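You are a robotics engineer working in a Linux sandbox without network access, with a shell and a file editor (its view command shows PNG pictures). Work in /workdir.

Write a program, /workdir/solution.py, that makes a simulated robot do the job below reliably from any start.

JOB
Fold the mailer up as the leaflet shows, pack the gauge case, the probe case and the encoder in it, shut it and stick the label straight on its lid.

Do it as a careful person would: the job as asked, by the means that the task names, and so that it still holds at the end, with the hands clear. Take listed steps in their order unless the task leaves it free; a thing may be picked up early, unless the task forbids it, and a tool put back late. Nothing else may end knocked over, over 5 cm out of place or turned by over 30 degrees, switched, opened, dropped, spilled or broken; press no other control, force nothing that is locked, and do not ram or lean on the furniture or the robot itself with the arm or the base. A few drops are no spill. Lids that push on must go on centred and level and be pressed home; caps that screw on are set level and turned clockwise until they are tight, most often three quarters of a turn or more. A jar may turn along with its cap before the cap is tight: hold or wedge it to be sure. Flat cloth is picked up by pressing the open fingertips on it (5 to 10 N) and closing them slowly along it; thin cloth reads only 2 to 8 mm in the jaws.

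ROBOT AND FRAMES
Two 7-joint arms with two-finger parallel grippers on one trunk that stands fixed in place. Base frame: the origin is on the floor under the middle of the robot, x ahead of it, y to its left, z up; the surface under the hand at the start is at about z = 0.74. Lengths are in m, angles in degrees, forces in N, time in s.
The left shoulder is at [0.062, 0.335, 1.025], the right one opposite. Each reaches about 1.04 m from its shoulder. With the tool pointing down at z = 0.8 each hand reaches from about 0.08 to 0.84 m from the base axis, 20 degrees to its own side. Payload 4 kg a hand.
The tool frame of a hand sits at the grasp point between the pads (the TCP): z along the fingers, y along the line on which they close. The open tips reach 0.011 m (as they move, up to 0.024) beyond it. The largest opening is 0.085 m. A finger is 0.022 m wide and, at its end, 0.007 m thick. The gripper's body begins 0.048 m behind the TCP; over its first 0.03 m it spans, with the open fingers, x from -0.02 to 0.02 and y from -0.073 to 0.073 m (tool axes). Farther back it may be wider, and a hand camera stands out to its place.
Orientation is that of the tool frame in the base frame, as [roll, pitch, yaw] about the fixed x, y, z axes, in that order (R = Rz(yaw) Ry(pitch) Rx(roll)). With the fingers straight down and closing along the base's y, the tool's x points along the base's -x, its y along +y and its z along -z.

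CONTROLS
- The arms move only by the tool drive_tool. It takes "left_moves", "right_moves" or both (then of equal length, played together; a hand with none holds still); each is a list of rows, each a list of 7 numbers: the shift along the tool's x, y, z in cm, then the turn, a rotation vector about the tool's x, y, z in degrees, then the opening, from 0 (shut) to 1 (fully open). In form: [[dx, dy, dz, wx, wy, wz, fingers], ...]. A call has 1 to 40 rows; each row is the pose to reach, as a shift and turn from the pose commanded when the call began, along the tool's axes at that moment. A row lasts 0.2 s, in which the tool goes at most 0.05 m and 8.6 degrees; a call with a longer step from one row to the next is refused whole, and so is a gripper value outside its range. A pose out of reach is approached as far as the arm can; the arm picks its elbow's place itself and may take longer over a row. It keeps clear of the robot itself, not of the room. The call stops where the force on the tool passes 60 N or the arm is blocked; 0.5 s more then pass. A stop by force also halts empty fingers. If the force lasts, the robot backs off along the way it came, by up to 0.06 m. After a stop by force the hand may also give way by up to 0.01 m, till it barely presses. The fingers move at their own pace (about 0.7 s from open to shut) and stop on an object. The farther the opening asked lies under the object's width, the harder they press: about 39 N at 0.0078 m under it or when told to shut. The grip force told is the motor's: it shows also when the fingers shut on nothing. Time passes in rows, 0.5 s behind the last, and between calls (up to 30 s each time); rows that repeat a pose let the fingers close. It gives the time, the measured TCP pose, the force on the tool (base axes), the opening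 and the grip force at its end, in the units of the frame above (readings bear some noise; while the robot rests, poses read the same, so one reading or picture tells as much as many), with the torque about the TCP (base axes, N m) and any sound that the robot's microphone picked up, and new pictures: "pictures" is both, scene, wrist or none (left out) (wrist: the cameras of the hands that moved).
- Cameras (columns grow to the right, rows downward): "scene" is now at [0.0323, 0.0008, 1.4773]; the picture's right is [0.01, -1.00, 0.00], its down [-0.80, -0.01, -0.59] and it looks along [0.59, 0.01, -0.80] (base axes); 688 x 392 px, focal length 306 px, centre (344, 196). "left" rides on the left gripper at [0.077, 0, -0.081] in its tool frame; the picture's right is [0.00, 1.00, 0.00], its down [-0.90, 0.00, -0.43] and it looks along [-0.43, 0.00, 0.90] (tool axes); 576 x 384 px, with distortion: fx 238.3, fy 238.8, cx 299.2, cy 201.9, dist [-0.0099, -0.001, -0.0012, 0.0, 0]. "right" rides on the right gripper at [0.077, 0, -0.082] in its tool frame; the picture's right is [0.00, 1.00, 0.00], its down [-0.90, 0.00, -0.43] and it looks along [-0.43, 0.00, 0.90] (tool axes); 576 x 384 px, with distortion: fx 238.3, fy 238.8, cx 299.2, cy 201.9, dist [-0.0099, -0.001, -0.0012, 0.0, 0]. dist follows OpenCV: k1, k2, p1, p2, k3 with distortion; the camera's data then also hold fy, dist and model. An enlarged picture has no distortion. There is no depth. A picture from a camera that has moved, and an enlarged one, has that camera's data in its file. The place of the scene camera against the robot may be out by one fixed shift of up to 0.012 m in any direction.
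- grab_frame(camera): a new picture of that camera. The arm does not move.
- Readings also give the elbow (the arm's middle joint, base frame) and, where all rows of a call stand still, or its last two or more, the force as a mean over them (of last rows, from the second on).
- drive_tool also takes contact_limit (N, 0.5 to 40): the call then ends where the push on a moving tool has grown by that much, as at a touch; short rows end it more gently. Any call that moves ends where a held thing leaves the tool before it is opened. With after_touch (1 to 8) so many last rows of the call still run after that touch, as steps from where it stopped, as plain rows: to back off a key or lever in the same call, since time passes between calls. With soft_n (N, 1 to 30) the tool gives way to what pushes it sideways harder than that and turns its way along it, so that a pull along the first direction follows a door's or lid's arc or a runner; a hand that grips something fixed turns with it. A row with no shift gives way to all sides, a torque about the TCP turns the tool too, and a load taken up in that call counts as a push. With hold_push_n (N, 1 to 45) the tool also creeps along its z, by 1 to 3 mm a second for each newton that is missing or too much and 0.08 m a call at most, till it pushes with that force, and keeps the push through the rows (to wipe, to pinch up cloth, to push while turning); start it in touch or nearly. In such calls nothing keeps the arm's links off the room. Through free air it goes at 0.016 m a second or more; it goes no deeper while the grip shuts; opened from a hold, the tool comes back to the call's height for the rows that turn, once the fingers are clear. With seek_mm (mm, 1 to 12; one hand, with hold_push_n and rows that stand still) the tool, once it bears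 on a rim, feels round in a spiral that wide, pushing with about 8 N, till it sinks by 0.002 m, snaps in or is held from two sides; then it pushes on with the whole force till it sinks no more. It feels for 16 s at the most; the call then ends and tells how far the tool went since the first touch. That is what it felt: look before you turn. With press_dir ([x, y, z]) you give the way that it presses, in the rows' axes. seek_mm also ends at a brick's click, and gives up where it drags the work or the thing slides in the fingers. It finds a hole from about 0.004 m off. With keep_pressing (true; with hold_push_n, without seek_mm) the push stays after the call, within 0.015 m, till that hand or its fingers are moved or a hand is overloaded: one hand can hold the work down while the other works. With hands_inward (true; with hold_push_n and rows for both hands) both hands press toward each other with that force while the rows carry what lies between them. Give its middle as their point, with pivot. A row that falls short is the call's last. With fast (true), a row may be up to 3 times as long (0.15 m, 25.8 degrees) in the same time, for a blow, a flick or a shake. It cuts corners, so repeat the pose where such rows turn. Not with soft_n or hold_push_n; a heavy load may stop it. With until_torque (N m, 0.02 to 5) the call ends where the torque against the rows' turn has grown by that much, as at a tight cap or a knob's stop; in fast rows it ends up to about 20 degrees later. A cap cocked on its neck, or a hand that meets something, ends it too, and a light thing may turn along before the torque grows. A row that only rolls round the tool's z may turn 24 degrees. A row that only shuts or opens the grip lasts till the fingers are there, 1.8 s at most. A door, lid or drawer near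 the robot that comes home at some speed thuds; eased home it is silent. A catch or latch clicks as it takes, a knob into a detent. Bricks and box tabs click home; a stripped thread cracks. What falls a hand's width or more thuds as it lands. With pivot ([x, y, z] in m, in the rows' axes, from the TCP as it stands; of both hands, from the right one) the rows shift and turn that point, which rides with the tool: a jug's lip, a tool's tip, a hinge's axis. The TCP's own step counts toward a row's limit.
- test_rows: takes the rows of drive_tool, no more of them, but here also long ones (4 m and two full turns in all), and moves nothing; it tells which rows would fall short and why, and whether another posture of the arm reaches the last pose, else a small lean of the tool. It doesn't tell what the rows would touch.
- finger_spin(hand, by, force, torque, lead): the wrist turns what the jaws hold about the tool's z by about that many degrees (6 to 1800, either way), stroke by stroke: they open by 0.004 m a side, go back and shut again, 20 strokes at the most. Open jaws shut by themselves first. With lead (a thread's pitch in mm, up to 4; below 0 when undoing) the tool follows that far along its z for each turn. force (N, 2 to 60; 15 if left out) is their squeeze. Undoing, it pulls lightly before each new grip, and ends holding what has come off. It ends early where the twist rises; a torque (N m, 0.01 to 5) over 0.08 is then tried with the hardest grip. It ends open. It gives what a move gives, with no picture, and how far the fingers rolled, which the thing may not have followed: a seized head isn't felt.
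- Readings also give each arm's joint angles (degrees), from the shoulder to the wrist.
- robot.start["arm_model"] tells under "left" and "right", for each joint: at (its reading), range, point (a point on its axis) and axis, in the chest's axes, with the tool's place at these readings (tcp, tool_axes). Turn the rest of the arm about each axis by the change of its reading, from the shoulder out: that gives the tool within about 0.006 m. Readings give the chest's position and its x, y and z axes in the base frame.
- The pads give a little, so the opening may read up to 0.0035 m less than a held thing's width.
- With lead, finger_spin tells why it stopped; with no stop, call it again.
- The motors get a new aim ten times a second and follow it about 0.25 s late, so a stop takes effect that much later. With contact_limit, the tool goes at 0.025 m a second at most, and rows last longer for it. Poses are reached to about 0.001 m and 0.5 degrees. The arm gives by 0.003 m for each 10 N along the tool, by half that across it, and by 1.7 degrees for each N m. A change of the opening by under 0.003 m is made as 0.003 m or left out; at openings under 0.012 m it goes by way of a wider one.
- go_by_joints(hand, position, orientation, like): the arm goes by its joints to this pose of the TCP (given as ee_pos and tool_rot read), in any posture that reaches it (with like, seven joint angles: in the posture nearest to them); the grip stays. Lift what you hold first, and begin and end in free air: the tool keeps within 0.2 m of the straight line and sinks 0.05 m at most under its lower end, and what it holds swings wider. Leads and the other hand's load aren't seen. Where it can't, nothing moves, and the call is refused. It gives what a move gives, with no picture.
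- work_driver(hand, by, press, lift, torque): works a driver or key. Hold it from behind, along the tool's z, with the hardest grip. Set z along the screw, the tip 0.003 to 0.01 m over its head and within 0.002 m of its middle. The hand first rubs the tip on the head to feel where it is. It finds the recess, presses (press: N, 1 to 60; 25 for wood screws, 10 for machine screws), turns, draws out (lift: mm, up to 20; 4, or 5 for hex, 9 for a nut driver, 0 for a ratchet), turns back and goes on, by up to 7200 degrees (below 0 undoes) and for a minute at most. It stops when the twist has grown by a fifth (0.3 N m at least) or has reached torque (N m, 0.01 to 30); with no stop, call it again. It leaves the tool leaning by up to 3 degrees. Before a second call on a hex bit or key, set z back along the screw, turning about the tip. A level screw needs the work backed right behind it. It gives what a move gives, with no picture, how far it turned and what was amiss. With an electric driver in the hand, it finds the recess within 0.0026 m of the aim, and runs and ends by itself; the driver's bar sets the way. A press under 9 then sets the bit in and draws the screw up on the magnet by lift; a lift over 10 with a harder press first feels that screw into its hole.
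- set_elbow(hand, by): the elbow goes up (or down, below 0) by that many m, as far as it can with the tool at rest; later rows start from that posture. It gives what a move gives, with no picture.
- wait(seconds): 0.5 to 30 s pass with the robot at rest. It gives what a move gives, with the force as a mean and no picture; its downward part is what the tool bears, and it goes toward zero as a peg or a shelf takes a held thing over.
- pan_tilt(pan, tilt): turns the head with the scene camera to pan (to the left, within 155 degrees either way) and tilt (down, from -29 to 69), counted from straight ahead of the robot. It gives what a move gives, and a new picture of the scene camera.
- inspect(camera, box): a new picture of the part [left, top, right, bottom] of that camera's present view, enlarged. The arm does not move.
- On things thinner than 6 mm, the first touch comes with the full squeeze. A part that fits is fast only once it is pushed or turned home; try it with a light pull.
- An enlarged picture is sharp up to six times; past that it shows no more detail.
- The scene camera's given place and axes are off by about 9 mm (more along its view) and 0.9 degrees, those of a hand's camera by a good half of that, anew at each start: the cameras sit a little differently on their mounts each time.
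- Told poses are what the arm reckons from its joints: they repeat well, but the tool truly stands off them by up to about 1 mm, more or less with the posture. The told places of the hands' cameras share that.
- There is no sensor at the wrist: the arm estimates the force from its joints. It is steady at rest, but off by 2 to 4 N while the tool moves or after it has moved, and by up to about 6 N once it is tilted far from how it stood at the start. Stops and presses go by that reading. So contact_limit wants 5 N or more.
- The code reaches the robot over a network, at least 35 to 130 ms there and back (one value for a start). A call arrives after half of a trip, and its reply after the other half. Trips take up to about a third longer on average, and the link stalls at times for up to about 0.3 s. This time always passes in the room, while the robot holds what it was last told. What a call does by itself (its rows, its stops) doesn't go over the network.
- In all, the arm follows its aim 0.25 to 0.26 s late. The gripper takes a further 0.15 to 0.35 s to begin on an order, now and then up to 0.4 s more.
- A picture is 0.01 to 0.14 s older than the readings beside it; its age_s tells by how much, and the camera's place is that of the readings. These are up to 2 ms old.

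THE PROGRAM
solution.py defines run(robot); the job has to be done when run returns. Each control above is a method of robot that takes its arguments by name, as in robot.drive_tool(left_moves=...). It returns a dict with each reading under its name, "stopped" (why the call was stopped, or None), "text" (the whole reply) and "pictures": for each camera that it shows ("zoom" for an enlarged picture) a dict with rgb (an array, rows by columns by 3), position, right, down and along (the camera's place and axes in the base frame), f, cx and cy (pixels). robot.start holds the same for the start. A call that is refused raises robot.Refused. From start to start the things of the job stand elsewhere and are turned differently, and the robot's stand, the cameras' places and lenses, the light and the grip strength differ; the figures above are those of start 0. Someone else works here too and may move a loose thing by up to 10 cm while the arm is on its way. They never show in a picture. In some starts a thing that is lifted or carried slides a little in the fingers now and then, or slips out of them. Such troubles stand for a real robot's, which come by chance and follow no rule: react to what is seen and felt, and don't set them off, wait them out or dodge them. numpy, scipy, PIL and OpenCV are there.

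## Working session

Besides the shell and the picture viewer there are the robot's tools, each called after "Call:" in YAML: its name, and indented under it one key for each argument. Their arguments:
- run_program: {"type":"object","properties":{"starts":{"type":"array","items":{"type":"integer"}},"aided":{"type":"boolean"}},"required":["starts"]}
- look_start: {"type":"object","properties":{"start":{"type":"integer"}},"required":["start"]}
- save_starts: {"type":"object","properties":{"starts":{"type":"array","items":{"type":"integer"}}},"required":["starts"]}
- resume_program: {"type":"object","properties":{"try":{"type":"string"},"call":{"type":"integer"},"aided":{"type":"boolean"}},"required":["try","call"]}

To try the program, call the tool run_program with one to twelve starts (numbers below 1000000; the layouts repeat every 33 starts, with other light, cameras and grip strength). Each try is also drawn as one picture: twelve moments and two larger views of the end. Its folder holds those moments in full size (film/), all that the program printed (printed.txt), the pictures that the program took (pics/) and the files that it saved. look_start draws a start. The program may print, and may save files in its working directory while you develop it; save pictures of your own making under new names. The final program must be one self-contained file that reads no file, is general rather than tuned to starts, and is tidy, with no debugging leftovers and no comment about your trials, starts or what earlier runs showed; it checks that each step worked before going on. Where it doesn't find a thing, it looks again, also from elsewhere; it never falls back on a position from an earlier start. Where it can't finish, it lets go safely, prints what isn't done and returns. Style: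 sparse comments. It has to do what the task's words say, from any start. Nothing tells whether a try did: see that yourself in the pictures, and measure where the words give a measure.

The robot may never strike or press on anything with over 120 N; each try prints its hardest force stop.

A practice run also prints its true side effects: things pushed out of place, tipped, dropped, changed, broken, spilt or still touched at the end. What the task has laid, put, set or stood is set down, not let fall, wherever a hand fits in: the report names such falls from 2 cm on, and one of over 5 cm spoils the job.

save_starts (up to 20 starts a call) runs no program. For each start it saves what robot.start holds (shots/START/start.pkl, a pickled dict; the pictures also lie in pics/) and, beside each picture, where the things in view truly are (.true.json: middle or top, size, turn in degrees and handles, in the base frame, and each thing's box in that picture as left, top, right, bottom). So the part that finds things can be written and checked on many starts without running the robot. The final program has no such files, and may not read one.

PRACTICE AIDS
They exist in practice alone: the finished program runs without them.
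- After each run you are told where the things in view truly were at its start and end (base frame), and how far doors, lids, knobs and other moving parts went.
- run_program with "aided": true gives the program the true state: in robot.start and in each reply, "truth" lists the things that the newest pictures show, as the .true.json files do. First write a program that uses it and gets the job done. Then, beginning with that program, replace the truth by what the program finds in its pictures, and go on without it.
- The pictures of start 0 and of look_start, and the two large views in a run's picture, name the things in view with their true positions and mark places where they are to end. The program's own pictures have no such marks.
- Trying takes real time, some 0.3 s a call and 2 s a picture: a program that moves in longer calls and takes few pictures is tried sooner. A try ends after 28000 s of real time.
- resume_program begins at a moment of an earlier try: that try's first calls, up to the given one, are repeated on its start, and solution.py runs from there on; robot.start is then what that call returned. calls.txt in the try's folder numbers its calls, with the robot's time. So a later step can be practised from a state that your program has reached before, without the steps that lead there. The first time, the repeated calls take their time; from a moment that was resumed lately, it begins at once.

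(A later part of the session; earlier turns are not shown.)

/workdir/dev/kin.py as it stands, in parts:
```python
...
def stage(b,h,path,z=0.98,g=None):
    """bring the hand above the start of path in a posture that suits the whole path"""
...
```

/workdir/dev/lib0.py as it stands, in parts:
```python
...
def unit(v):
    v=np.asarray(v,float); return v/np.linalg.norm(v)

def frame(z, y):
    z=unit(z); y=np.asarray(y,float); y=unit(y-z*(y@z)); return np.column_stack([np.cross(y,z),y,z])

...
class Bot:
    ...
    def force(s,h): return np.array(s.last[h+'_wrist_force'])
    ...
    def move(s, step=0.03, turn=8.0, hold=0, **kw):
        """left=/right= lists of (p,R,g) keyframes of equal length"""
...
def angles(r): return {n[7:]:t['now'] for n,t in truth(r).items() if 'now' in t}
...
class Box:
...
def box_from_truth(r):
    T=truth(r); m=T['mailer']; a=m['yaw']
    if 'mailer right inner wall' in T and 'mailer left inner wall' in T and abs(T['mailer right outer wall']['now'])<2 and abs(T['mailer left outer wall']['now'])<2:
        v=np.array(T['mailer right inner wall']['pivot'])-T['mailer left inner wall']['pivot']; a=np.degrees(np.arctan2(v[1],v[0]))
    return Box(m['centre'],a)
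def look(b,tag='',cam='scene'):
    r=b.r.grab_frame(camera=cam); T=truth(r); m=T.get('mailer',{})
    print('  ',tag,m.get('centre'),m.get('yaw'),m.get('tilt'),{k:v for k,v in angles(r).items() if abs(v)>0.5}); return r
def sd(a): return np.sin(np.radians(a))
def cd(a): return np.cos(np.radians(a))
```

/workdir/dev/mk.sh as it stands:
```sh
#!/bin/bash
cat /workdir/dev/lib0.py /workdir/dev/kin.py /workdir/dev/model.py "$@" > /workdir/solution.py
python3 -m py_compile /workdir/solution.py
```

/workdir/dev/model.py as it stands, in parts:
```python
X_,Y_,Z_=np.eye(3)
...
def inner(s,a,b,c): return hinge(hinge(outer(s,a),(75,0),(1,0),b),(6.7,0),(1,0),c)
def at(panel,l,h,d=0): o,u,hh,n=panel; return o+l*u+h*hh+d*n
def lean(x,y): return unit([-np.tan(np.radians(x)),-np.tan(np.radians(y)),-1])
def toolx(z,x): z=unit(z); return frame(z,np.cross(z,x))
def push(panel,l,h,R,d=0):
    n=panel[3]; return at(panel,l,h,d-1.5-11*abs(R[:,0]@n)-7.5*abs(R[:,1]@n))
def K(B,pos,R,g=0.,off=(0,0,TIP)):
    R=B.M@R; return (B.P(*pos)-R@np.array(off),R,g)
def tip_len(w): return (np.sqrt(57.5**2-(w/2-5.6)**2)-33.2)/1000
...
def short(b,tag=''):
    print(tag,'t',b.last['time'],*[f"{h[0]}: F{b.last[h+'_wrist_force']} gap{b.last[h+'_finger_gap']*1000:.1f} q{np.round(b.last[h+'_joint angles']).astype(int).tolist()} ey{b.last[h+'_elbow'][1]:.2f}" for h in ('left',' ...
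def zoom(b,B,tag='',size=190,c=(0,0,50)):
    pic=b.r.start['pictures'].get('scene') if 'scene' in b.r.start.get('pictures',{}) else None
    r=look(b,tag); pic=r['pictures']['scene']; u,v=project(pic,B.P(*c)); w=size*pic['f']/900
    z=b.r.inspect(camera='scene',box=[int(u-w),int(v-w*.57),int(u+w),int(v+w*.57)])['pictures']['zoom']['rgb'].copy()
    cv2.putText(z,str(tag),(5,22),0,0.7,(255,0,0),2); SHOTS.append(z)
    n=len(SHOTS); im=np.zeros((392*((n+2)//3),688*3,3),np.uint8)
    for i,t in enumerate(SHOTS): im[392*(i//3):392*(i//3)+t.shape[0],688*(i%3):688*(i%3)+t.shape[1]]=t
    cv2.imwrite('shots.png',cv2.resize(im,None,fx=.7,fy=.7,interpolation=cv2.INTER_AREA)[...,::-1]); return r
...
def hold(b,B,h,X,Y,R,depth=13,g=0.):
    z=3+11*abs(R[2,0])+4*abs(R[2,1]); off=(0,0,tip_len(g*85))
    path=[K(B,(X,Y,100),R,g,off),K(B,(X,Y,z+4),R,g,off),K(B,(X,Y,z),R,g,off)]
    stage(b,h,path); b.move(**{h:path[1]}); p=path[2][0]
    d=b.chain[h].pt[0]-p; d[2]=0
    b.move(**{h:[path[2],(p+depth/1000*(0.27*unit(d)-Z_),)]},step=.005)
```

```bash
cd /workdir; cat dev/kin.py; cat dev/model.py; cat dev/e4.py; cat dev/roll.py; cat dev/e6.py
```

```text
class Chain:
    """forward and inverse kinematics of one arm, in the base frame"""
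    def __init__(s, start, hand):
        m=start['arm_model'][hand]; C=np.array(start['chest axes']).T; o=np.array(start['chest position'])
        s.q0=np.radians(m['at']); s.lim=np.radians(m['range']); s.pt=np.array(m['point'])@C.T+o
        s.ax=np.array(m['axis'])@C.T; s.ax/=np.linalg.norm(s.ax,axis=1)[:,None]
        s.tcp=C@m['tcp']+o; s.R0=Rot.from_matrix(C@np.array(m['tool_axes']).T).as_matrix()
        s.K=np.array([[[0,-z,y],[z,0,-x],[-y,x,0]] for x,y,z in s.ax]); s.K2=s.K@s.K
    def fk(s,q):
        q=np.atleast_2d(q); n=len(q); R=np.tile(np.eye(3),(n,1,1)); t=np.zeros((n,3)); P=[];A=[]
        for i in range(7):
            P.append(R@s.pt[i]+t); A.append(R@s.ax[i]); d=(q[:,i]-s.q0[i])[:,None,None]
            R=R@(np.eye(3)+np.sin(d)*s.K[i]+(1-np.cos(d))*s.K2[i]); t=P[-1]-R@s.pt[i]
        return R@s.tcp+t, R@s.R0, np.stack(P,1), np.stack(A,1)
    def solve(s,q,p,R,n):
        for _ in range(n):
            t,Rq,P,A=s.fk(q)
            e=np.hstack([p-t,0.25*Rot.from_matrix(R@Rq.transpose(0,2,1),).as_rotvec()])
            J=np.concatenate([np.cross(A,t[:,None]-P),0.25*A],2)
            dq=(J@np.linalg.solve(J.transpose(0,2,1)@J+1e-4*np.eye(6),e[...,None]))[...,0]
            q=q+dq/np.maximum(1,np.abs(dq).max(1,keepdims=True)/0.4)
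        t,Rq,P,A=s.fk(q)
        return q,np.linalg.norm(p-t,axis=1)+0.1*np.linalg.norm(Rq-R,axis=(1,2)),P
    def strain(s,q,P):
        d=np.degrees(np.minimum(q-s.lim[:,0],s.lim[:,1]-q)); over=lambda v: np.maximum(v,0)**2
        out=P[:,3,1]*np.sign(s.pt[0,1]); far=0.40 if s.pt[0,1]>0 else 0.60
        return (over(1-d/[20,20,20,20,20,10,20]).sum(1)*2+over(1-np.abs(np.degrees(q[:,5]))/25)*2+over((out-far)/0.04)+over((0.2-out)/0.05)
                +over((1.10-P[:,3,2])/0.06)+0.1*(q[:,2]+0.3)**2+0.02*q[:,4]**2)
    def track(s,q,path):
        cost=np.zeros(len(q)); Q=[]
        for p,R,*_ in path:
            q,e,P=s.solve(q,p,R,4); cost=np.maximum(cost,s.strain(q,P)+np.maximum(e-0.001,0)*1000); Q.append(q)
        return cost,np.stack(Q,1)
    def postures(s,p,R):
        az=np.arctan2(p[1]-s.pt[0,1],p[0]-s.pt[0,0])*-np.sign(s.pt[0,1])
        q=np.array([[az+w*.7,.8,w,1.4,a,b,c] for w in np.arange(-1.5,1.1,.3) for a,b in ((0,1),(0,-1),(1.5,1),(-1.5,1)) for c in (-1.6,1.6)])
        q,e,P=s.solve(q,p,R,25); q=(q+np.pi)%(2*np.pi)-np.pi
        flip=q.copy(); flip[:,5]*=-1; flip[:,[4,6]]-=np.pi*np.sign(flip[:,[4,6]])
        q=np.vstack([q,flip])[np.tile(e<0.002,2)]
        return q[((q>s.lim[:,0])&(q<s.lim[:,1])).all(1)]
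    def best(s,path):
        q=s.postures(*path[0][:2])
        if not len(q): return 999,None
        cost,Q=s.track(q,path); i=cost.argmin(); return cost[i],Q[i]
def densify(path,step=0.03,turn=10):
    out=[path[0][:2]]
    for p,R,*_ in path[1:]:
        p0,R0=out[-1]; w=Rot.from_matrix(R0.T@R).as_rotvec(); n=int(max(1,np.ceil(np.linalg.norm(p-p0)/step),np.ceil(np.degrees(np.linalg.norm(w))/turn)))
        out+=[(p0+(p-p0)*k/n,R0@Rot.from_rotvec(w*k/n).as_matrix()) for k in range(1,n+1)]
    return out
def stage(b,h,path,z=0.98,g=None):
    """bring the hand above the start of path in a posture that suits the whole path"""
    if not hasattr(b,'chain'): b.chain={k:Chain(b.r.start,k) for k in ('left','right')}
    c=b.chain[h]; p,R,g0=path[0]; top=(np.array([p[0],p[1],max(z,p[2])]),R,g0)
    full=densify([top]+path); cost,Q=c.best(full)
    cp,cR=b.cmd[h]; up=(np.array([cp[0],cp[1],max(z,cp[2])]),cR,b.grip[h])
    now,_=c.track(np.radians([b.last[h+'_joint angles']]),densify([(cp,cR),up,top]+path))
    print('  stage',h,'best %.2f now %.2f'%(cost,now[0]),None if Q is None else np.degrees(Q[[0,-1]]).round().astype(int).tolist())
    if now[0]<cost+0.3: b.move(**{h:[up,top,path[0]]},step=0.045)
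    else:
        b.move(**{h:up},step=0.045); b.joints(h,top[0],R,np.degrees(Q[0])); b.move(**{h:[top,path[0]]},step=0.045)
X_,Y_,Z_=np.eye(3)
def hinge(parent, at, out, angle):
    """panel frame (origin, outward, sideways, inner normal) of a flap; at/out in the parent's (u,h) coordinates"""
    o,u,h,n=parent; p=o+at[0]*u+at[1]*h; d=out[0]*u+out[1]*h
    side=h if out[0] else u
    return p, d*cd(angle)+n*sd(angle), side, n*cd(angle)-d*sd(angle)
def wall(e,a,s=1):   # e=-1 front, +1 back; h = s*X
    return hinge((np.array([0,0,1.5]),e*Y_,s*X_,Z_),(66.4,0),(1,0),a)
def ear(e,s,a,f): return hinge(wall(e,a,s),(0,104.9),(0,1),f)
def lid(a,b,s=1): return hinge(wall(1,a,s),(75,0),(1,0),b)
def wing(s,a,b,f): return hinge(lid(a,b,s),(0,97),(0,1),f)
def tuck(a,b,f): return hinge(lid(a,b),(129.8,0),(1,0),f)
def outer(s,a): return hinge((np.array([0,0,1.5]),s*X_,Y_,Z_),(108.4,0),(1,0),a)
def inner(s,a,b,c): return hinge(hinge(outer(s,a),(75,0),(1,0),b),(6.7,0),(1,0),c)
def at(panel,l,h,d=0): o,u,hh,n=panel; return o+l*u+h*hh+d*n
def lean(x,y): return unit([-np.tan(np.radians(x)),-np.tan(np.radians(y)),-1])
def toolx(z,x): z=unit(z); return frame(z,np.cross(z,x))
def push(panel,l,h,R,d=0):
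    n=panel[3]; return at(panel,l,h,d-1.5-11*abs(R[:,0]@n)-7.5*abs(R[:,1]@n))
def K(B,pos,R,g=0.,off=(0,0,TIP)):
    R=B.M@R; return (B.P(*pos)-R@np.array(off),R,g)
def tip_len(w): return (np.sqrt(57.5**2-(w/2-5.6)**2)-33.2)/1000
def tipnow(b,B,h): p,R=b.pose(h); return B.loc(p+R@[0,0,TIP]).round(1)
def short(b,tag=''):
    print(tag,'t',b.last['time'],*[f"{h[0]}: F{b.last[h+'_wrist_force']} gap{b.last[h+'_finger_gap']*1000:.1f} q{np.round(b.last[h+'_joint angles']).astype(int).tolist()} ey{b.last[h+'_elbow'][1]:.2f}" for h in ('left','right')], b.last.get('sound') or '')
def zoom(b,B,tag='',size=190,c=(0,0,50)):
    pic=b.r.start['pictures'].get('scene') if 'scene' in b.r.start.get('pictures',{}) else None
    r=look(b,tag); pic=r['pictures']['scene']; u,v=project(pic,B.P(*c)); w=size*pic['f']/900
    z=b.r.inspect(camera='scene',box=[int(u-w),int(v-w*.57),int(u+w),int(v+w*.57)])['pictures']['zoom']['rgb'].copy()
    cv2.putText(z,str(tag),(5,22),0,0.7,(255,0,0),2); SHOTS.append(z)
    n=len(SHOTS); im=np.zeros((392*((n+2)//3),688*3,3),np.uint8)
    for i,t in enumerate(SHOTS): im[392*(i//3):392*(i//3)+t.shape[0],688*(i%3):688*(i%3)+t.shape[1]]=t
    cv2.imwrite('shots.png',cv2.resize(im,None,fx=.7,fy=.7,interpolation=cv2.INTER_AREA)[...,::-1]); return r
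SHOTS=[]
def hold(b,B,h,X,Y,R,depth=13,g=0.):
    z=3+11*abs(R[2,0])+4*abs(R[2,1]); off=(0,0,tip_len(g*85))
    path=[K(B,(X,Y,100),R,g,off),K(B,(X,Y,z+4),R,g,off),K(B,(X,Y,z),R,g,off)]
    stage(b,h,path); b.move(**{h:path[1]}); p=path[2][0]
    d=b.chain[h].pt[0]-p; d[2]=0
    b.move(**{h:[path[2],(p+depth/1000*(0.27*unit(d)-Z_),)]},step=.005)
def run(robot):
    b=Bot(robot); B=box_from_truth(robot.start)
    RL=toolx(lean(-25,15),-X_); V=toolx(-Z_,-Y_)
    hold(b,B,'left',-30,48,RL,15); look(b)
    pre=[K(B,(30,-165,60),V),K(B,(30,-160,-8),V)]
    path=[K(B,at(wall(-1,a),75,30)+[0,-11+5,-10.0],V) for a in (0,5,10,20,30,40,50)]
    RT=lambda a: toolx(lean(np.interp(a,[50,120],[0,20]),np.interp(a,[50,80,120],[0,-12,0])),-Y_)
    path+=[K(B,push(wall(-1,a),62,30,RT(a)),RT(a)) for a in range(70,121,10)]
    stage(b,'right',pre+path); b.move(right=pre[1]); short(b,'hold')
    b.move(right=path[:7],step=0.008,hold=1); short(b,'lift'); r=look(b)
    if angles(r).get('front wall',30)<20: return
    b.move(right=path[7:],step=0.012,hold=1); short(b,'120'); look(b)
    for a in range(130,171,10):
        b.move(right=K(B,push(wall(-1,a),62,30,RT(a)),RT(a)),step=0.012,hold=1); print(a,b.force('right')); look(b)
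    b.move(right=[K(B,push(wall(-1,a),62,30,RT(a)),RT(a)) for a in range(160,59,-20)]+[K(B,(30,-120,110),V)]); zoom(b,B,'front up')
    a=84
    RE=toolx(lean(15,0),-Y_)
    b.move(right=[K(B,push(ear(-1,1,a,-60),45,110,RE),RE),K(B,push(ear(-1,1,a,-60),45,40,RE),RE)])
    f0=-60
    for f in (90,135,180,200):
        b.move(right=[K(B,push(ear(-1,1,a-np.interp(x,[90,180,200],[0,15,30]),min(x,180)),45,40,RE),RE) for x in list(np.arange(f0,f,15))+[f]],step=.015,hold=1); print(f,b.force('right')); look(b,f)
        f0=f-115 if f<170 else 50
        b.move(right=[K(B,push(ear(-1,1,a,min(x,170)),45,40,RE),RE) for x in list(np.arange(f,f0,-20))+[f0]],hold=1); look(b,'back')
    b.move(right=K(B,push(ear(-1,1,a,50),45,110,RE),RE)); zoom(b,B,'ear')
def jaws(B,s,L,T,Y=0.):
    """tool pose with the inner corners of the jaw tips at L (leading) and T (trailing), given as (X,Z)"""
    L=np.array([s*L[0],Y,L[1]]); T=np.array([s*T[0],Y,T[1]]); w=np.linalg.norm(T-L); y=-s*unit(T-L)
    R=frame(np.cross(-Y_,y),y); return K(B,(L+T)/2,R,min(1,w/85),(0,0,tip_len(min(w,85))))
def side_lift(b,B,h,s):
    Rt=lambda t: toolx(lean(s*t,0),-s*X_); V=Rt(0)
    pre=[K(B,(s*285,0,60),V),K(B,(s*285,0,8),V),K(B,(s*283,0,-1),V)]
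    path=[K(B,at(inner(s,a*1.2,a*.8,a*.8),73,0)+[s*(11-5),0,-2.5-max(0,a-12)*.5],V) for a in (0,2,5,8,12,16,20,24)]
    more=[K(B,push(inner(s,a,f,f),l,0,Rt(t)),Rt(t)) for a,f,l,t in ((38,22,56,15),(50,26,50,15),(62,32,45,15),(75,38,45,15))]
    stage(b,h,pre+path+more); b.move(**{h:pre[1]}); b.move(**{h:pre[2:]+path},step=.006); short(b,'lift'); look(b)
    b.move(**{h:more},step=.012); look(b)
    b.move(**{h:more[::-1][1:]+[K(B,(s*260,0,150),V)]}); look(b)
def side_roll(b,B,h,s):
    path=[]
    def lead(panel,l,t,w):
        p=at(panel,l,0,-1.5); d=np.array([cd(t),-sd(t)]); n=panel[3]
        L=np.array([s*p[0],p[2]])+d*5*(s*n[0]*d[0]+n[2]*d[1]<0); return jaws(B,s,L,L+w*d)
    for a,f,l,t in ((20,12,50,20),(36,16,45,20),(55,24,42,20),(70,32,42,20),(82,38,42,22)):
        path.append(lead(inner(s,a,f,f),l,t,70))
    first=(path[0][0]+[0,0,.06],)+path[0][1:]
    down=[]
    for g,zt in ((90,55),(75,52),(60,48),(45,42),(30,35),(15,30)):
        p=at(inner(s,90,90-g/2,90-g/2),47,0,-1.5); down.append(jaws(B,s,(s*p[0],p[2]),(110,zt)))
    down.append(jaws(B,s,(99,28),(111,28)))
    stage(b,h,[first]+path+down); b.move(**{h:path[0]}); b.move(**{h:path[1:]},step=.012); short(b,'over'); zoom(b,B,'over')
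    for k in down:
        r=b.move(**{h:k},step=.008,hold=1); print(b.force(h),b.last[h+'_finger_gap'],r.get('sound')); look(b)
    r=b.move(**{h:(None,None,0.)},hold=4); print(r['text'][-200:]); zoom(b,B,'pinch')
    b.move(**{h:(None,None,.4)},hold=2); b.move(**{h:(b.cmd[h][0]+[0,0,.12],)}); zoom(b,B,'done')
def run(robot):
    print(list(robot.start))
    b=Bot(robot); B=Box((0.534,0.013),-87.8)
    b.move(left=(b.cmd['left'][0]+[0,0,.03],),right=(b.cmd['right'][0]+[0,0,.06],))
    hold(b,B,'left',-40,0,toolx(lean(-20,0),-X_),15)
    side_lift(b,B,'right',1); side_roll(b,B,'right',1)
```

```bash
cd /workdir; cat runs/012_start9/printed.txt; ls runs/012_start9 runs/012_start9/film; cat shots/9/pics/000_scene.true.json | head -c 5000
```

```text
['stopped', 'text', 'time', 'left_ee_pos', 'left_tool_rot', 'left_wrist_force', 'left_moment', 'left_finger_gap', 'left_grip_force', 'left_joint angles', 'left_elbow', 'right_ee_pos', 'right_tool_rot', 'right_wrist_force', 'right_moment', 'right_finger_gap', 'right_grip_force', 'right_joint angles', 'right_elbow', 'chest position', 'chest axes', 'head pan, tilt', '5.68 times; it has an f, cx and cy of its own', 'truth', 'pictures', 'arm_model']
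  stage left best 0.00 now 0.00 [[8, 31, -18, 83, -10, 59, -110], [8, 49, -18, 96, -10, 30, -103]]
  stage right best 0.00 now 0.05 [[-6, 29, -20, 82, 10, 70, 77], [4, 41, -25, 88, 3, 48, 68]]
lift t 84.9 l: F[-8.3, 2.1, 50.2] gap0.0 q[9, 48, -17, 97, -13, 29, -100] ey0.29 r: F[-0.7, -3.0, -1.9] gap0.0 q[1, 39, -23, 90, 17, 55, 64] ey-0.33 
    [0.535, 0.013, 0.741] -88.0 0 {'right inner wall': 13.8, 'front wall': 73.3, 'right wall top': 43.1, 'left front ear': -15.3, 'right outer wall': 19.0, 'right front ear': 96.2}
    [0.535, 0.013, 0.741] -88.0 0 {'front wall': 73.4, 'right front ear': 96.2, 'left front ear': -15.5, 'right outer wall': 1.9, 'right wall top': 14.9}
    [0.535, 0.012, 0.741] -88.0 0 {'front wall': 73.5, 'left front ear': -15.6, 'right front ear': 96.2, 'right inner wall': -1.7, 'right wall top': 14.9}
  stage right best 0.09 now 0.50 [[-39, 46, -69, 83, 25, 71, 155], [4, 54, -42, 86, 41, 56, 125]]
over t 104.4 l: F[-7.0, 1.7, 49.7] gap0.0 q[9, 48, -17, 97, -13, 28, -100] ey0.29 r: F[-0.6, -3.0, 0.3] gap70.7 q[-19, 56, -58, 93, 34, 47, 139] ey-0.45 
   over [0.535, 0.012, 0.741] -88.0 0 {'right front ear': 96.1, 'front wall': 73.7, 'right outer wall': 1.9, 'left front ear': -15.8, 'right wall top': 14.9, 'right inner wall': -1.7}
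[-0.8 -1.7 -0.1] 0.0596 None
    [0.535, 0.012, 0.741] -88.0 0 {'right front ear': 96.1, 'front wall': 73.7, 'right outer wall': 1.9, 'left front ear': -15.9, 'right wall top': 14.9}
[-1.6 -0.4  0.5] 0.0556 None
    [0.535, 0.012, 0.741] -88.0 0 {'right front ear': 96.1, 'front wall': 73.7, 'right outer wall': 1.9, 'left front ear': -15.9, 'right wall top': 14.9}
[-0.3 -0.6  0.8] 0.0497 None
    [0.535, 0.012, 0.741] -88.0 0 {'right front ear': 96.1, 'right outer wall': 1.9, 'front wall': 73.8, 'right wall top': 14.9, 'left front ear': -15.9}
[-0.7 -0.8  0.3] 0.0425 None
    [0.535, 0.012, 0.741] -88.0 0 {'right front ear': 96.1, 'right outer wall': 1.9, 'front wall': 73.8, 'right wall top': 14.9, 'left front ear': -15.9}
[0.2 0.8 1. ] 0.0337 None
    [0.535, 0.012, 0.741] -88.0 0 {'right front ear': 96.1, 'right outer wall': 1.9, 'front wall': 73.8, 'right wall top': 14.9, 'left front ear': -16.0, 'right inner wall': -1.6}
[-0.3  0.   0.3] 0.0216 None
    [0.535, 0.012, 0.741] -88.0 0 {'right front ear': 96.1, 'right outer wall': 1.9, 'front wall': 73.8, 'right wall top': 14.9, 'left front ear': -16.0, 'right inner wall': -1.6}
[0.1 0.1 0.3] 0.0115 None
    [0.535, 0.012, 0.741] -88.0 0 {'right front ear': 92.9, 'right outer wall': 1.9, 'front wall': 73.9, 'right wall top': 14.9, 'left front ear': -16.0, 'right inner wall': -1.6}

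right joints allow a turn about the tool's z of: [360.0, -60.0]
chest position: [-0.0009, 0.0, 1.0248]
chest axes: [[1.0, 0.0, 0.001], [0.0, 1.0, 0.0], [-0.001, 0.0, 1.0]]
head pan, tilt: [0.6, 50.5]
   pinch [0.535, 0.012, 0.741] -88.0 0 {'right front ear': 89.0, 'right outer wall': 1.9, 'front wall': 73.9, 'right wall top': 14.9, 'left front ear': -16.0, 'right inner wall': -1.6}
   done [0.535, 0.012, 0.741] -88.0 0 {'front wall': 73.9, 'left front ear': -16.1, 'right front ear': 89.7, 'right outer wall': 1.9, 'right wall top': 14.9}
runs/012_start9:
calls.txt
film
film.png
pics
printed.txt
shots.png
solution.py

runs/012_start9/film:
00_0s.png
01_30s.png
02_42s.png
03_59s.png
04_70s.png
05_85s.png
06_91s.png
07_104s.png
08_108s.png
09_113s.png
10_116s.png
11_122s.png
{"time_s": 0.0, "things": [{"name": "mailer", "centre": [0.535, 0.012, 0.741], "size": [0.216, 0.133, 0.003], "yaw": -88.0, "tilt": 0, "foot_top_z": [0.74, 0.743], "box": [304, 207, 378, 245]}, {"name": "gauge case", "centre": [0.569, 0.414, 0.748], "size": [0.09, 0.05, 0.017], "yaw": -107.0, "tilt": 0, "foot_top_z": [0.74, 0.757], "box": [194, 203, 229, 225]}, {"name": "mailer inside", "top": [0.539, 0.012, 0.743], "size": [0.172, 0.106], "yaw": -88.0}, {"name": "probe case", "centre": [0.703, 0.259, 0.748], "size": [0.1, 0.036, 0.017], "yaw": -161.0, "tilt": 0, "foot_top_z": [0.74, 0.757], "box": [261, 172, 277, 195]}, {"name": "encoder", "centre": [0.857, 0.192, 0.748], "size": [0.06, 0.04, 0.017], "yaw": 159.0, "tilt": 0, "foot_top_z": [0.74, 0.757], "box": [286, 145, 301, 159]}, {"name": "label", "centre": [0.756, -0.344, 0.815], "size": [0.1, 0.1, 0.0], "yaw": -51.0, "tilt": 0, "foot_top_z": [0.814, 0.816], "box": [436, 154, 463, 167]}, {"name": "mailer right front ear", "centre": [0.438, -0.128, 0.741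], "handles": [[0.443, -0.152, 0.741]], "moves": "turns", "axis": [-1.0, -0.04, 0.0], "pivot": [0.435, -0.098, 0.741], "now": -0.0, "shut_open": [90.0, 0.0], "box": [377, 243, 402, 266]}, {"name": "mailer left front ear", "centre": [0.427, 0.142, 0.741], "handles": [[0.43, 0.167, 0.741]], "moves": "turns", "axis": [1.0, 0.04, 0.0], "pivot": [0.426, 0.112, 0.741], "now": -0.0, "shut_open": [90.0, 0.0], "box": [282, 246, 305, 268]}, {"name": "mailer right wall top", "centre": [0.543, -0.175, 0.741], "moves": "turns", "axis": [-1.0, -0.04, 0.0], "pivot": [0.543, -0.172, 0.741], "now": 0.0, "shut_open": [90.0, 0.0], "box": [397, 207, 406, 241]}, {"name": "mailer right outer wall", "centre": [0.541, -0.134, 0.741], "moves": "turns", "axis": [-1.0, -0.04, 0.0], "pivot": [0.54, -0.097, 0.741], "now": -0.0, "shut_open": [90.0, 0.0], "box": [374, 206, 404, 243]}, {"name": "mailer right inner wall", "centre": [0.545, -0.215, 0.741], "handles": [[0.546, -0.245, 0.741]], "moves": "turns", "axis": [-1.0, -0.04, 0.0], "pivot": [0.543, -0.178, 0.741], "now": 0.0, "shut_open": [90.0, 0.0], "box": [399, 207, 430, 241]}, {"name": "mailer left wall top", "centre": [0.527, 0.198, 0.741], "moves": "turns", "axis": [1.0, 0.04, 0.0], "pivot": [0.527, 0.195, 0.741], "now": 0.0, "shut_open": [90.0, 0.0], "box": [276, 210, 282, 245]}, {"name": "mailer left inner wall", "centre": [0.525, 0.239, 0.741], "handles": [[0.524, 0.268, 0.741]], "moves": "turns", "axis": [1.0, 0.04, 0.0], "pivot": [0.527, 0.202, 0.741], "now": 0.0, "shut_open": [90.0, 0.0], "box": [250, 210, 280, 245]}, {"name": "mailer left outer wall", "centre": [0.529, 0.157, 0.741], "moves": "turns", "axis": [1.0, 0.04, 0.0], "pivot": [0.53, 0.12, 0.741], "now": -0.0, "shut_open": [90.0, 0.0], "box": [278, 208, 306, 246]}, {"name": "mailer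 front wall", "centre": [0.431, 0.007, 0.741], "moves": "turns", "axis": [-0.04, 1.0, 0.0], "pivot": [0.469, 0.009, 0.741], "now": 0.0, "shut_open": [90.0, 0.0], "box": [303, 243, 381, 269]}, {"name": "mailer right back ear", "centre": [0.643, -0.119, 0.741], "handles": [[0.641, -0.143, 0.741]], "moves": "turns", "axis": [-1.0, -0.04, 0.0], "pivot": [0.644, -0.089, 0.741], "now": 0.0, "shut_open": [90.0, 0.0], "box": [370, 190, 391, 206]}]}
```

View /workdir/runs/012_start9/shots.png

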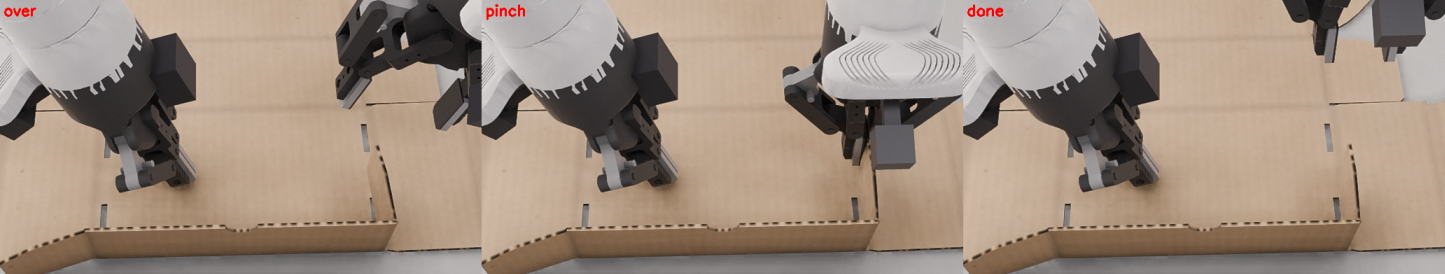

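View /workdir/start0/pics/000_scene.png

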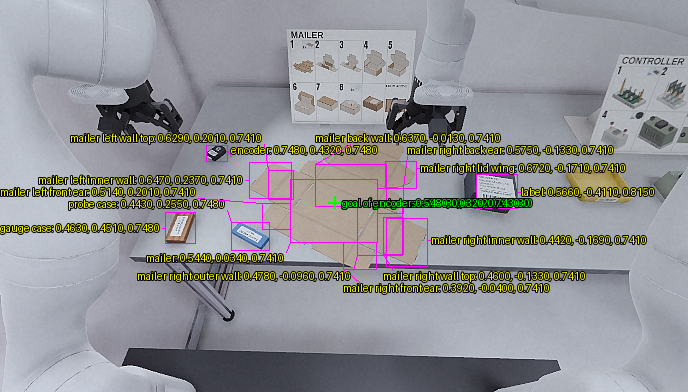

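```bash
cd /workdir; cat > dev/roll.py <<'EOF'
def jaws(B,s,L,T,Y=0.):
    """tool pose with the inner corners of the jaw tips at L (leading) and T (trailing), given as (X,Z)"""
    L=np.array([s*L[0],Y,L[1]]); T=np.array([s*T[0],Y,T[1]]); w=np.linalg.norm(T-L); y=-s*unit(T-L)
    R=frame(np.cross(-Y_,y),y); return K(B,(L+T)/2,R,min(1,w/85),(0,0,tip_len(min(w,85))))
def side_lift(b,B,h,s):
    Rt=lambda t: toolx(lean(s*t,0),s*X_)
    def face(X,Z,t=0): R=Rt(t); return K(B,np.array([s*X,0,Z])+11*R[:,0],R)
    pre=[face(274,60),face(274,8),face(272,-1)]
    path=[face(*k) for k in ((257,-1),(256.5,8),(253,22),(243,42),(225,60,5),(200,74,12),(170,84,18),(140,90,20),(110,95,20),(85,95,20))]
    stage(b,h,pre+path); b.move(**{h:pre[1]}); b.move(**{h:pre[2:]+path[:3]},step=.006); short(b,'lift'); look(b)
    for k in path[3:]: b.move(**{h:k},step=.012); look(b,b.force(h))
    zoom(b,B,'pushed')
    b.move(**{h:[face(170,100,20),face(230,110,10),face(230,170,0)]}); zoom(b,B,'released')
def side_roll(b,B,h,s):
    def lead(X,Z,t,w): L=np.array([X,Z]); return jaws(B,s,L,L+w*np.array([cd(t),-sd(t)]))
    path=[lead(*k) for k in ((225,150,20,30),(225,92,20,30),(180,95,30,50),(140,100,40,80),(105,102,45,84),(80,98,45,80))]
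    down=[]
    for g,zt in ((90,45),(75,45),(60,42),(45,38),(30,33),(15,30)):
        p=at(inner(s,90,90-g/2,90-g/2),47,0,-1.5); down.append(jaws(B,s,(s*p[0],p[2]),(110,zt)))
    down.append(jaws(B,s,(99,28),(111,28)))
    stage(b,h,path+down); b.move(**{h:path[1]})
    for k in path[2:]: b.move(**{h:k},step=.012); look(b,b.force(h))
    zoom(b,B,'over')
    for k in down:
        r=b.move(**{h:k},step=.008,hold=1); print(b.force(h),b.last[h+'_finger_gap'],r.get('sound')); look(b)
    r=b.move(**{h:(None,None,0.)},hold=4); print(r['text'][-100:],r.get('sound')); zoom(b,B,'pinch')
    b.move(**{h:(None,None,.4)},hold=2); b.move(**{h:(b.cmd[h][0]+[0,0,.12],)}); zoom(b,B,'done')
EOF
python3 - <<'EOF'
import re
s=open('/workdir/dev/lib0.py').read()
s=s.replace("""print('  ',tag,m.get('centre'),m.get('yaw'),m.get('tilt'),{k:v for k,v in angles(r).items() if abs(v)>0.5}); return r""",
"""print('  ',tag,m.get('centre'),m.get('yaw'),m.get('tilt') or '',' '.join(f"{''.join(w[0] for w in k.split()) if k!='lid' else k}={v:.0f}" for k,v in sorted(angles(r).items()) if abs(v)>1)); return r""")
open('/workdir/dev/lib0.py','w').write(s)
EOF
cat > dev/e6.py <<'EOF'
def run(robot):
    b=Bot(robot); B=Box((0.534,0.013),-87.8)
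    b.move(left=(b.cmd['left'][0]+[0,0,.03],),right=(b.cmd['right'][0]+[0,0,.06],))
    hold(b,B,'left',-40,0,toolx(lean(-20,0),-X_),10); short(b,'hold')
    side_lift(b,B,'right',1); side_roll(b,B,'right',1)
EOF
dev/mk.sh dev/roll.py dev/e6.py
```

```text
(no output)
```

Call:
resume_program:
  try: "011_start9"
  call: 45
  aided: true

```text
start 9: the program ran to its end; ended at 144 s after 64 calls; force stops 0; side effects: pk mailer is still touched; pk mailer right inner is still touched; picture: runs/013_start9/film.png
truly, at the start (base frame, m): mailer middle [0.535, 0.012, 0.741], turned -88.0 degrees; gauge case middle [0.569, 0.414, 0.748], turned -107.0 degrees; mailer inside top [0.539, 0.012, 0.743], turned -88.0 degrees; probe case middle [0.703, 0.259, 0.748], turned -161.0 degrees; encoder middle [0.857, 0.192, 0.748], turned 159.0 degrees; label middle [0.756, -0.344, 0.815], turned -51.0 degrees; mailer right front ear middle [0.438, -0.128, 0.741], turned to -0.0 degrees (shut 90.0, open 0.0); mailer left front ear middle [0.427, 0.142, 0.741], turned to -0.0 degrees (shut 90.0, open 0.0); mailer right wall top middle [0.543, -0.175, 0.741], turned to 0.0 degrees (shut 90.0, open 0.0); mailer right outer wall middle [0.541, -0.134, 0.741], turned to -0.0 degrees (shut 90.0, open 0.0); mailer right inner wall middle [0.545, -0.215, 0.741], turned to 0.0 degrees (shut 90.0, open 0.0); mailer left wall top middle [0.527, 0.198, 0.741], turned to 0.0 degrees (shut 90.0, open 0.0); mailer left inner wall middle [0.525, 0.239, 0.741], turned to 0.0 degrees (shut 90.0, open 0.0); mailer left outer wall middle [0.529, 0.157, 0.741], turned to -0.0 degrees (shut 90.0, open 0.0); mailer front wall middle [0.431, 0.007, 0.741], turned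 to 0.0 degrees (shut 90.0, open 0.0); mailer right back ear middle [0.643, -0.119, 0.741], turned to 0.0 degrees (shut 90.0, open 0.0)
truly, at the end (base frame, m): mailer middle [0.534, 0.003, 0.741], turned -88.0 degrees; gauge case middle [0.569, 0.414, 0.748], turned -107.0 degrees; mailer inside top [0.538, 0.004, 0.743], turned -88.0 degrees; probe case middle [0.703, 0.259, 0.748], turned -161.0 degrees; encoder middle [0.857, 0.192, 0.748], turned 159.0 degrees; label middle [0.756, -0.344, 0.815], turned -51.0 degrees; mailer right inner wall middle [0.539, -0.131, 0.833], turned to 69.1 degrees (shut 90.0, open 0.0); mailer left outer wall middle [0.529, 0.149, 0.742], turned to 0.4 degrees (shut 90.0, open 0.0); mailer front wall middle [0.46, 0.001, 0.778], turned to 78.2 degrees (shut 90.0, open 0.0); mailer right wall top middle [0.54, -0.154, 0.803], turned to 11.4 degrees (shut 90.0, open 0.0); mailer right front ear middle [0.494, -0.103, 0.783], turned to 89.2 degrees (shut 90.0, open 0.0); mailer left front ear middle [0.445, 0.134, 0.775], turned to -19.8 degrees (shut 90.0, open 0.0); mailer right outer wall middle [0.539, -0.129, 0.771], turned to 50.8 degrees (shut 90.0, open 0.0); mailer back wall middle [0.638, 0.007, 0.741], turned to -0.0 degrees (shut 90.0, open 0.0); mailer left back ear middle [0.632, 0.142, 0.742], turned to 1.2 degrees (shut 90.0, open 0.0); mailer left wall top middle [0.527, 0.19, 0.742], turned to 0.0 degrees (shut 90.0, open 0.0)
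truly, parts that move: mailer right front ear turns from 90 (shut) to 0 (open) degrees: -0 at the start, -0 to 96.2 on the way, 89.2 at the end; mailer left front ear turns from 90 (shut) to 0 (open) degrees: -0 at the start, -19.8 to -0 on the way, -19.8 at the end; mailer right wall top turns from 90 (shut) to 0 (open) degrees: 0 at the start, 0 to 26.5 on the way, 11.4 at the end; mailer right outer wall turns from 90 (shut) to 0 (open) degrees: -0 at the start, -0 to 91.6 on the way, 50.8 at the end; mailer right inner wall turns from 90 (shut) to 0 (open) degrees: 0 at the start, 0 to 112.9 on the way, 69.1 at the end; mailer left wall top turns from 90 (shut) to 0 (open) degrees: 0 at the start, 0 to 0 on the way, 0 at the end; mailer left inner wall turns from 90 (shut) to 0 (open) degrees: 0 at the start, 0 to 0 on the way, -0 at the end; mailer left outer wall turns from 90 (shut) to 0 (open) degrees: -0 at the start, -0 to 0.4 on the way, 0.4 at the end
, 0.741] -88.0  fw=73 lfe=-15 rfe=96 riw=43 row=5 rwt=12
   [-0.1 -3.1 -0.6] [0.534, 0.013, 0.741] -88.0  fw=73 lfe=-15 rfe=96 riw=50 row=13 rwt=14
   [-0.1 -3.5  0.4] [0.534, 0.013, 0.741] -88.0  fw=73 lfe=-15 rfe=96 riw=72 row=20 rwt=14
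   [-1.2 -4.   0.4] [0.534, 0.013, 0.741] -88.0  fw=73 lfe=-15 rfe=96 riw=84 row=34 rwt=14
   [-1.2 -3.9  0.1] [0.534, 0.013, 0.741] -88.0  fw=73 lfe=-15 rfe=96 riw=88 row=50 rwt=12
   [ 1.4 -3.9  1.5] [0.534, 0.013, 0.741] -88.0  fw=73 lfe=-15 rfe=96 riw=90 row=64 rwt=11
   pushed [0.534, 0.013, 0.741] -88.0  fw=73 lfe=-15 rfe=96 riw=90 row=64 rwt=11
   released [0.534, 0.013, 0.741] -88.0  fw=73 lfe=-15 rfe=96 riw=48 rwt=1
  stage right best 0.10 now 7.62 [[-37, 47, -71, 84, 27, 71, 152], [4, 54, -42, 86, 41, 56, 125]]
   [-0.2 -2.   0.2] [0.534, 0.013, 0.741] -88.0  fw=73 lfe=-16 rfe=96 riw=57 row=35 rwt=3
   [-0.2 -2.1  0.5] [0.534, 0.013, 0.741] -88.0  fw=74 lfe=-16 rfe=96 riw=72 row=47 rwt=6
   [-2.  -2.2  1.6] [0.534, 0.013, 0.741] -88.0  fw=74 lfe=-16 rfe=96 riw=78 row=62 rwt=7
   [ 0.6 -2.5  0.1] [0.535, 0.013, 0.741] -88.0  fw=74 lfe=-16 rfe=96 riw=79 row=74 rwt=7
   over [0.535, 0.013, 0.741] -88.0  fw=74 lfe=-16 rfe=96 riw=79 row=74 rwt=7
[-1.7 -2.   1.6] 0.0664 None
    [0.535, 0.013, 0.741] -88.0  fw=74 lfe=-16 rfe=96 riw=83 row=89 rwt=8
[-0.5 -1.1  1.3] 0.0583 None
    [0.535, 0.013, 0.741] -88.0  fw=74 lfe=-16 rfe=96 riw=93 row=92 rwt=9
  !! right stopped stopped in row 2 (right hand): the held thing left the tool; the commanded pose is now the measured one err mm [0.7 0.5 2.3]
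[-1.4 -0.6  1.4] 0.0517 None
    [0.535, 0.013, 0.741] -88.0  fw=74 lfe=-16 rfe=91 riw=108 row=90 rwt=8
[-2.6 -2.  13.6] 0.0464 None
    [0.535, 0.013, 0.741] -88.0  fw=74 lfe=-17 rfe=90 riw=111 row=90 rwt=13
[-4.8  2.3 20.1] 0.0448 None
    [0.535, 0.013, 0.741] -88.0  fw=75 lfe=-17 rfe=90 riw=112 row=90 rwt=16
[-5.   5.9 24. ] 0.0425 None
    [0.535, 0.012, 0.741] -88.0  fw=75 lfe=-18 rfe=90 riw=112 row=90 rwt=19
[-5.  11.2 27.2] 0.0396 None
    [0.535, 0.011, 0.741] -87.0  fw=76 lfe=-19 rfe=90 riw=112 row=90 rwt=23
 axes: [[1.0, 0.0, 0.0006], [0.0, 1.0, -0.0003], [-0.0006, 0.0003, 1.0]]
head pan, tilt: [0.6, 50.5] None
   pinch [0.535, 0.011, 0.741] -87.0  fw=77 lfe=-20 rfe=90 riw=113 row=90 rwt=25
  !! right stopped stopped in row 4 (right hand): the held thing left the tool; the commanded pose is now the measured one err mm [  0.4  -0.3 -29.1]
   done [0.534, 0.003, 0.741] -88.0  fw=78 lbe=1 lfe=-20 rfe=89 riw=69 row=51 rwt=11
```

View /workdir/runs/013_start9/shots.png

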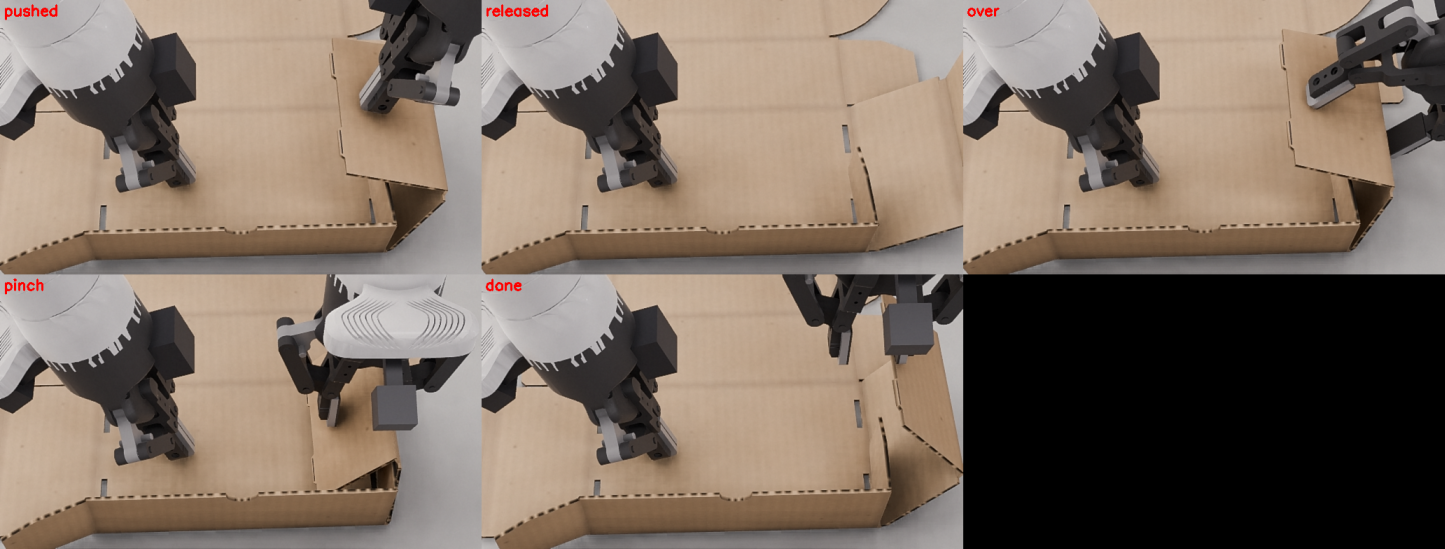

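```bash
cd /workdir; head -12 runs/013_start9/printed.txt
```

```text
  stage left best 0.00 now 0.00 [[8, 31, -18, 83, -10, 59, -110], [8, 49, -18, 96, -10, 30, -103]]
hold t 72.6 l: F[-8.4, 3.4, 40.9] gap0.0 q[8, 48, -17, 97, -13, 29, -100] ey0.29 r: F[-0.5, -0.9, 0.4] gap0.0 q[-20, 36, -54, 96, 19, 56, 146] ey-0.42 
  stage right best 0.00 now 28.12 [[-1, 28, -12, 82, 6, 70, -100], [1, 42, -23, 92, -6, 44, -102]]
lift t 91.9 l: F[-7.7, 2.9, 40.4] gap0.0 q[8, 48, -17, 97, -13, 29, -100] ey0.29 r: F[0.2, -10.4, -0.3] gap0.0 q[3, 44, -9, 96, 11, 41, -106] ey-0.32 
    [0.534, 0.013, 0.741] -88.0  fw=73 lfe=-15 rfe=96 riw=8 rwt=8
   [  0.  -11.7   3.9] [0.534, 0.013, 0.741] -88.0  fw=73 lfe=-15 rfe=96 riw=19 rwt=15
   [ 0.3 -3.8  0.4] [0.534, 0.013, 0.741] -88.0  fw=73 lfe=-15 rfe=96 riw=43 row=5 rwt=12
   [-0.1 -3.1 -0.6] [0.534, 0.013, 0.741] -88.0  fw=73 lfe=-15 rfe=96 riw=50 row=13 rwt=14
   [-0.1 -3.5  0.4] [0.534, 0.013, 0.741] -88.0  fw=73 lfe=-15 rfe=96 riw=72 row=20 rwt=14
   [-1.2 -4.   0.4] [0.534, 0.013, 0.741] -88.0  fw=73 lfe=-15 rfe=96 riw=84 row=34 rwt=14
   [-1.2 -3.9  0.1] [0.534, 0.013, 0.741] -88.0  fw=73 lfe=-15 rfe=96 riw=88 row=50 rwt=12
   [ 1.4 -3.9  1.5] [0.534, 0.013, 0.741] -88.0  fw=73 lfe=-15 rfe=96 riw=90 row=64 rwt=11
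```

```bash
cd /workdir
cat > dev/e7.py <<'EOF'
def run(robot):
    b=Bot(robot); B=box_from_truth(robot.start)
    hold(b,B,'left',-40,0,toolx(lean(-20,0),-X_),10); short(b,'hold')
    s=1; h='right'
    Rt=lambda t: toolx(lean(s*t,0),s*X_)
    def face(X,Z,t=0): R=Rt(t); return K(B,np.array([s*X,0,Z])+11*R[:,0],R)
    pre=[face(274,60),face(274,8),face(272,-1)]
    path=[face(*k) for k in ((257,-1),(256.5,10),(254,25),(246,42),(228,55,5),(205,58,10))]
    more=[K(B,push(inner(s,0,f/2,f/2),50,0,Rt(t)),Rt(t)) for f,t in ((95,10),(110,10),(125,10),(140,5),(155,0),(170,0),(180,0))]
    stage(b,h,pre+path+more); b.move(**{h:pre[1]}); b.move(**{h:pre[2:]+path[:1]},step=.006); short(b,'lift')
    for k in path[1:]+more: b.move(**{h:k},step=.008,hold=1); look(b,b.force(h))
    b.move(**{h:more[::-2]+[face(220,70,10),face(220,150,10)]}); zoom(b,B,'released')
    b.move(left=(b.cmd['left'][0]+[0,0,.03],))
    s=-1; h='left'
    pre=[face(274,60),face(274,8),face(272,-1)]
    path=[face(108.4+(148.6-min(a,20)*.05)*cd(a),153.6*sd(a)-1-min(a,30)*.2) for a in (0,3,7,12,18,25,35,45)]
    more=[K(B,push(inner(s,a,0,0),40,0,Rt(t)),Rt(t)) for a,t in ((62,30),(75,30),(90,30),(105,30),(120,30),(135,30))]
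    stage(b,h,pre+path+more)
    hold(b,B,'right',70,0,toolx(lean(25,0),X_),10); short(b,'hold')
    b.move(**{h:pre[1]}); b.move(**{h:pre[2:]+path[:1]},step=.006); short(b,'lift')
    for k in path[1:]+more: b.move(**{h:k},step=.008,hold=1); look(b,b.force(h))
    zoom(b,B,'end')
EOF
dev/mk.sh dev/roll.py dev/e7.py
```

```text
(no output)
```

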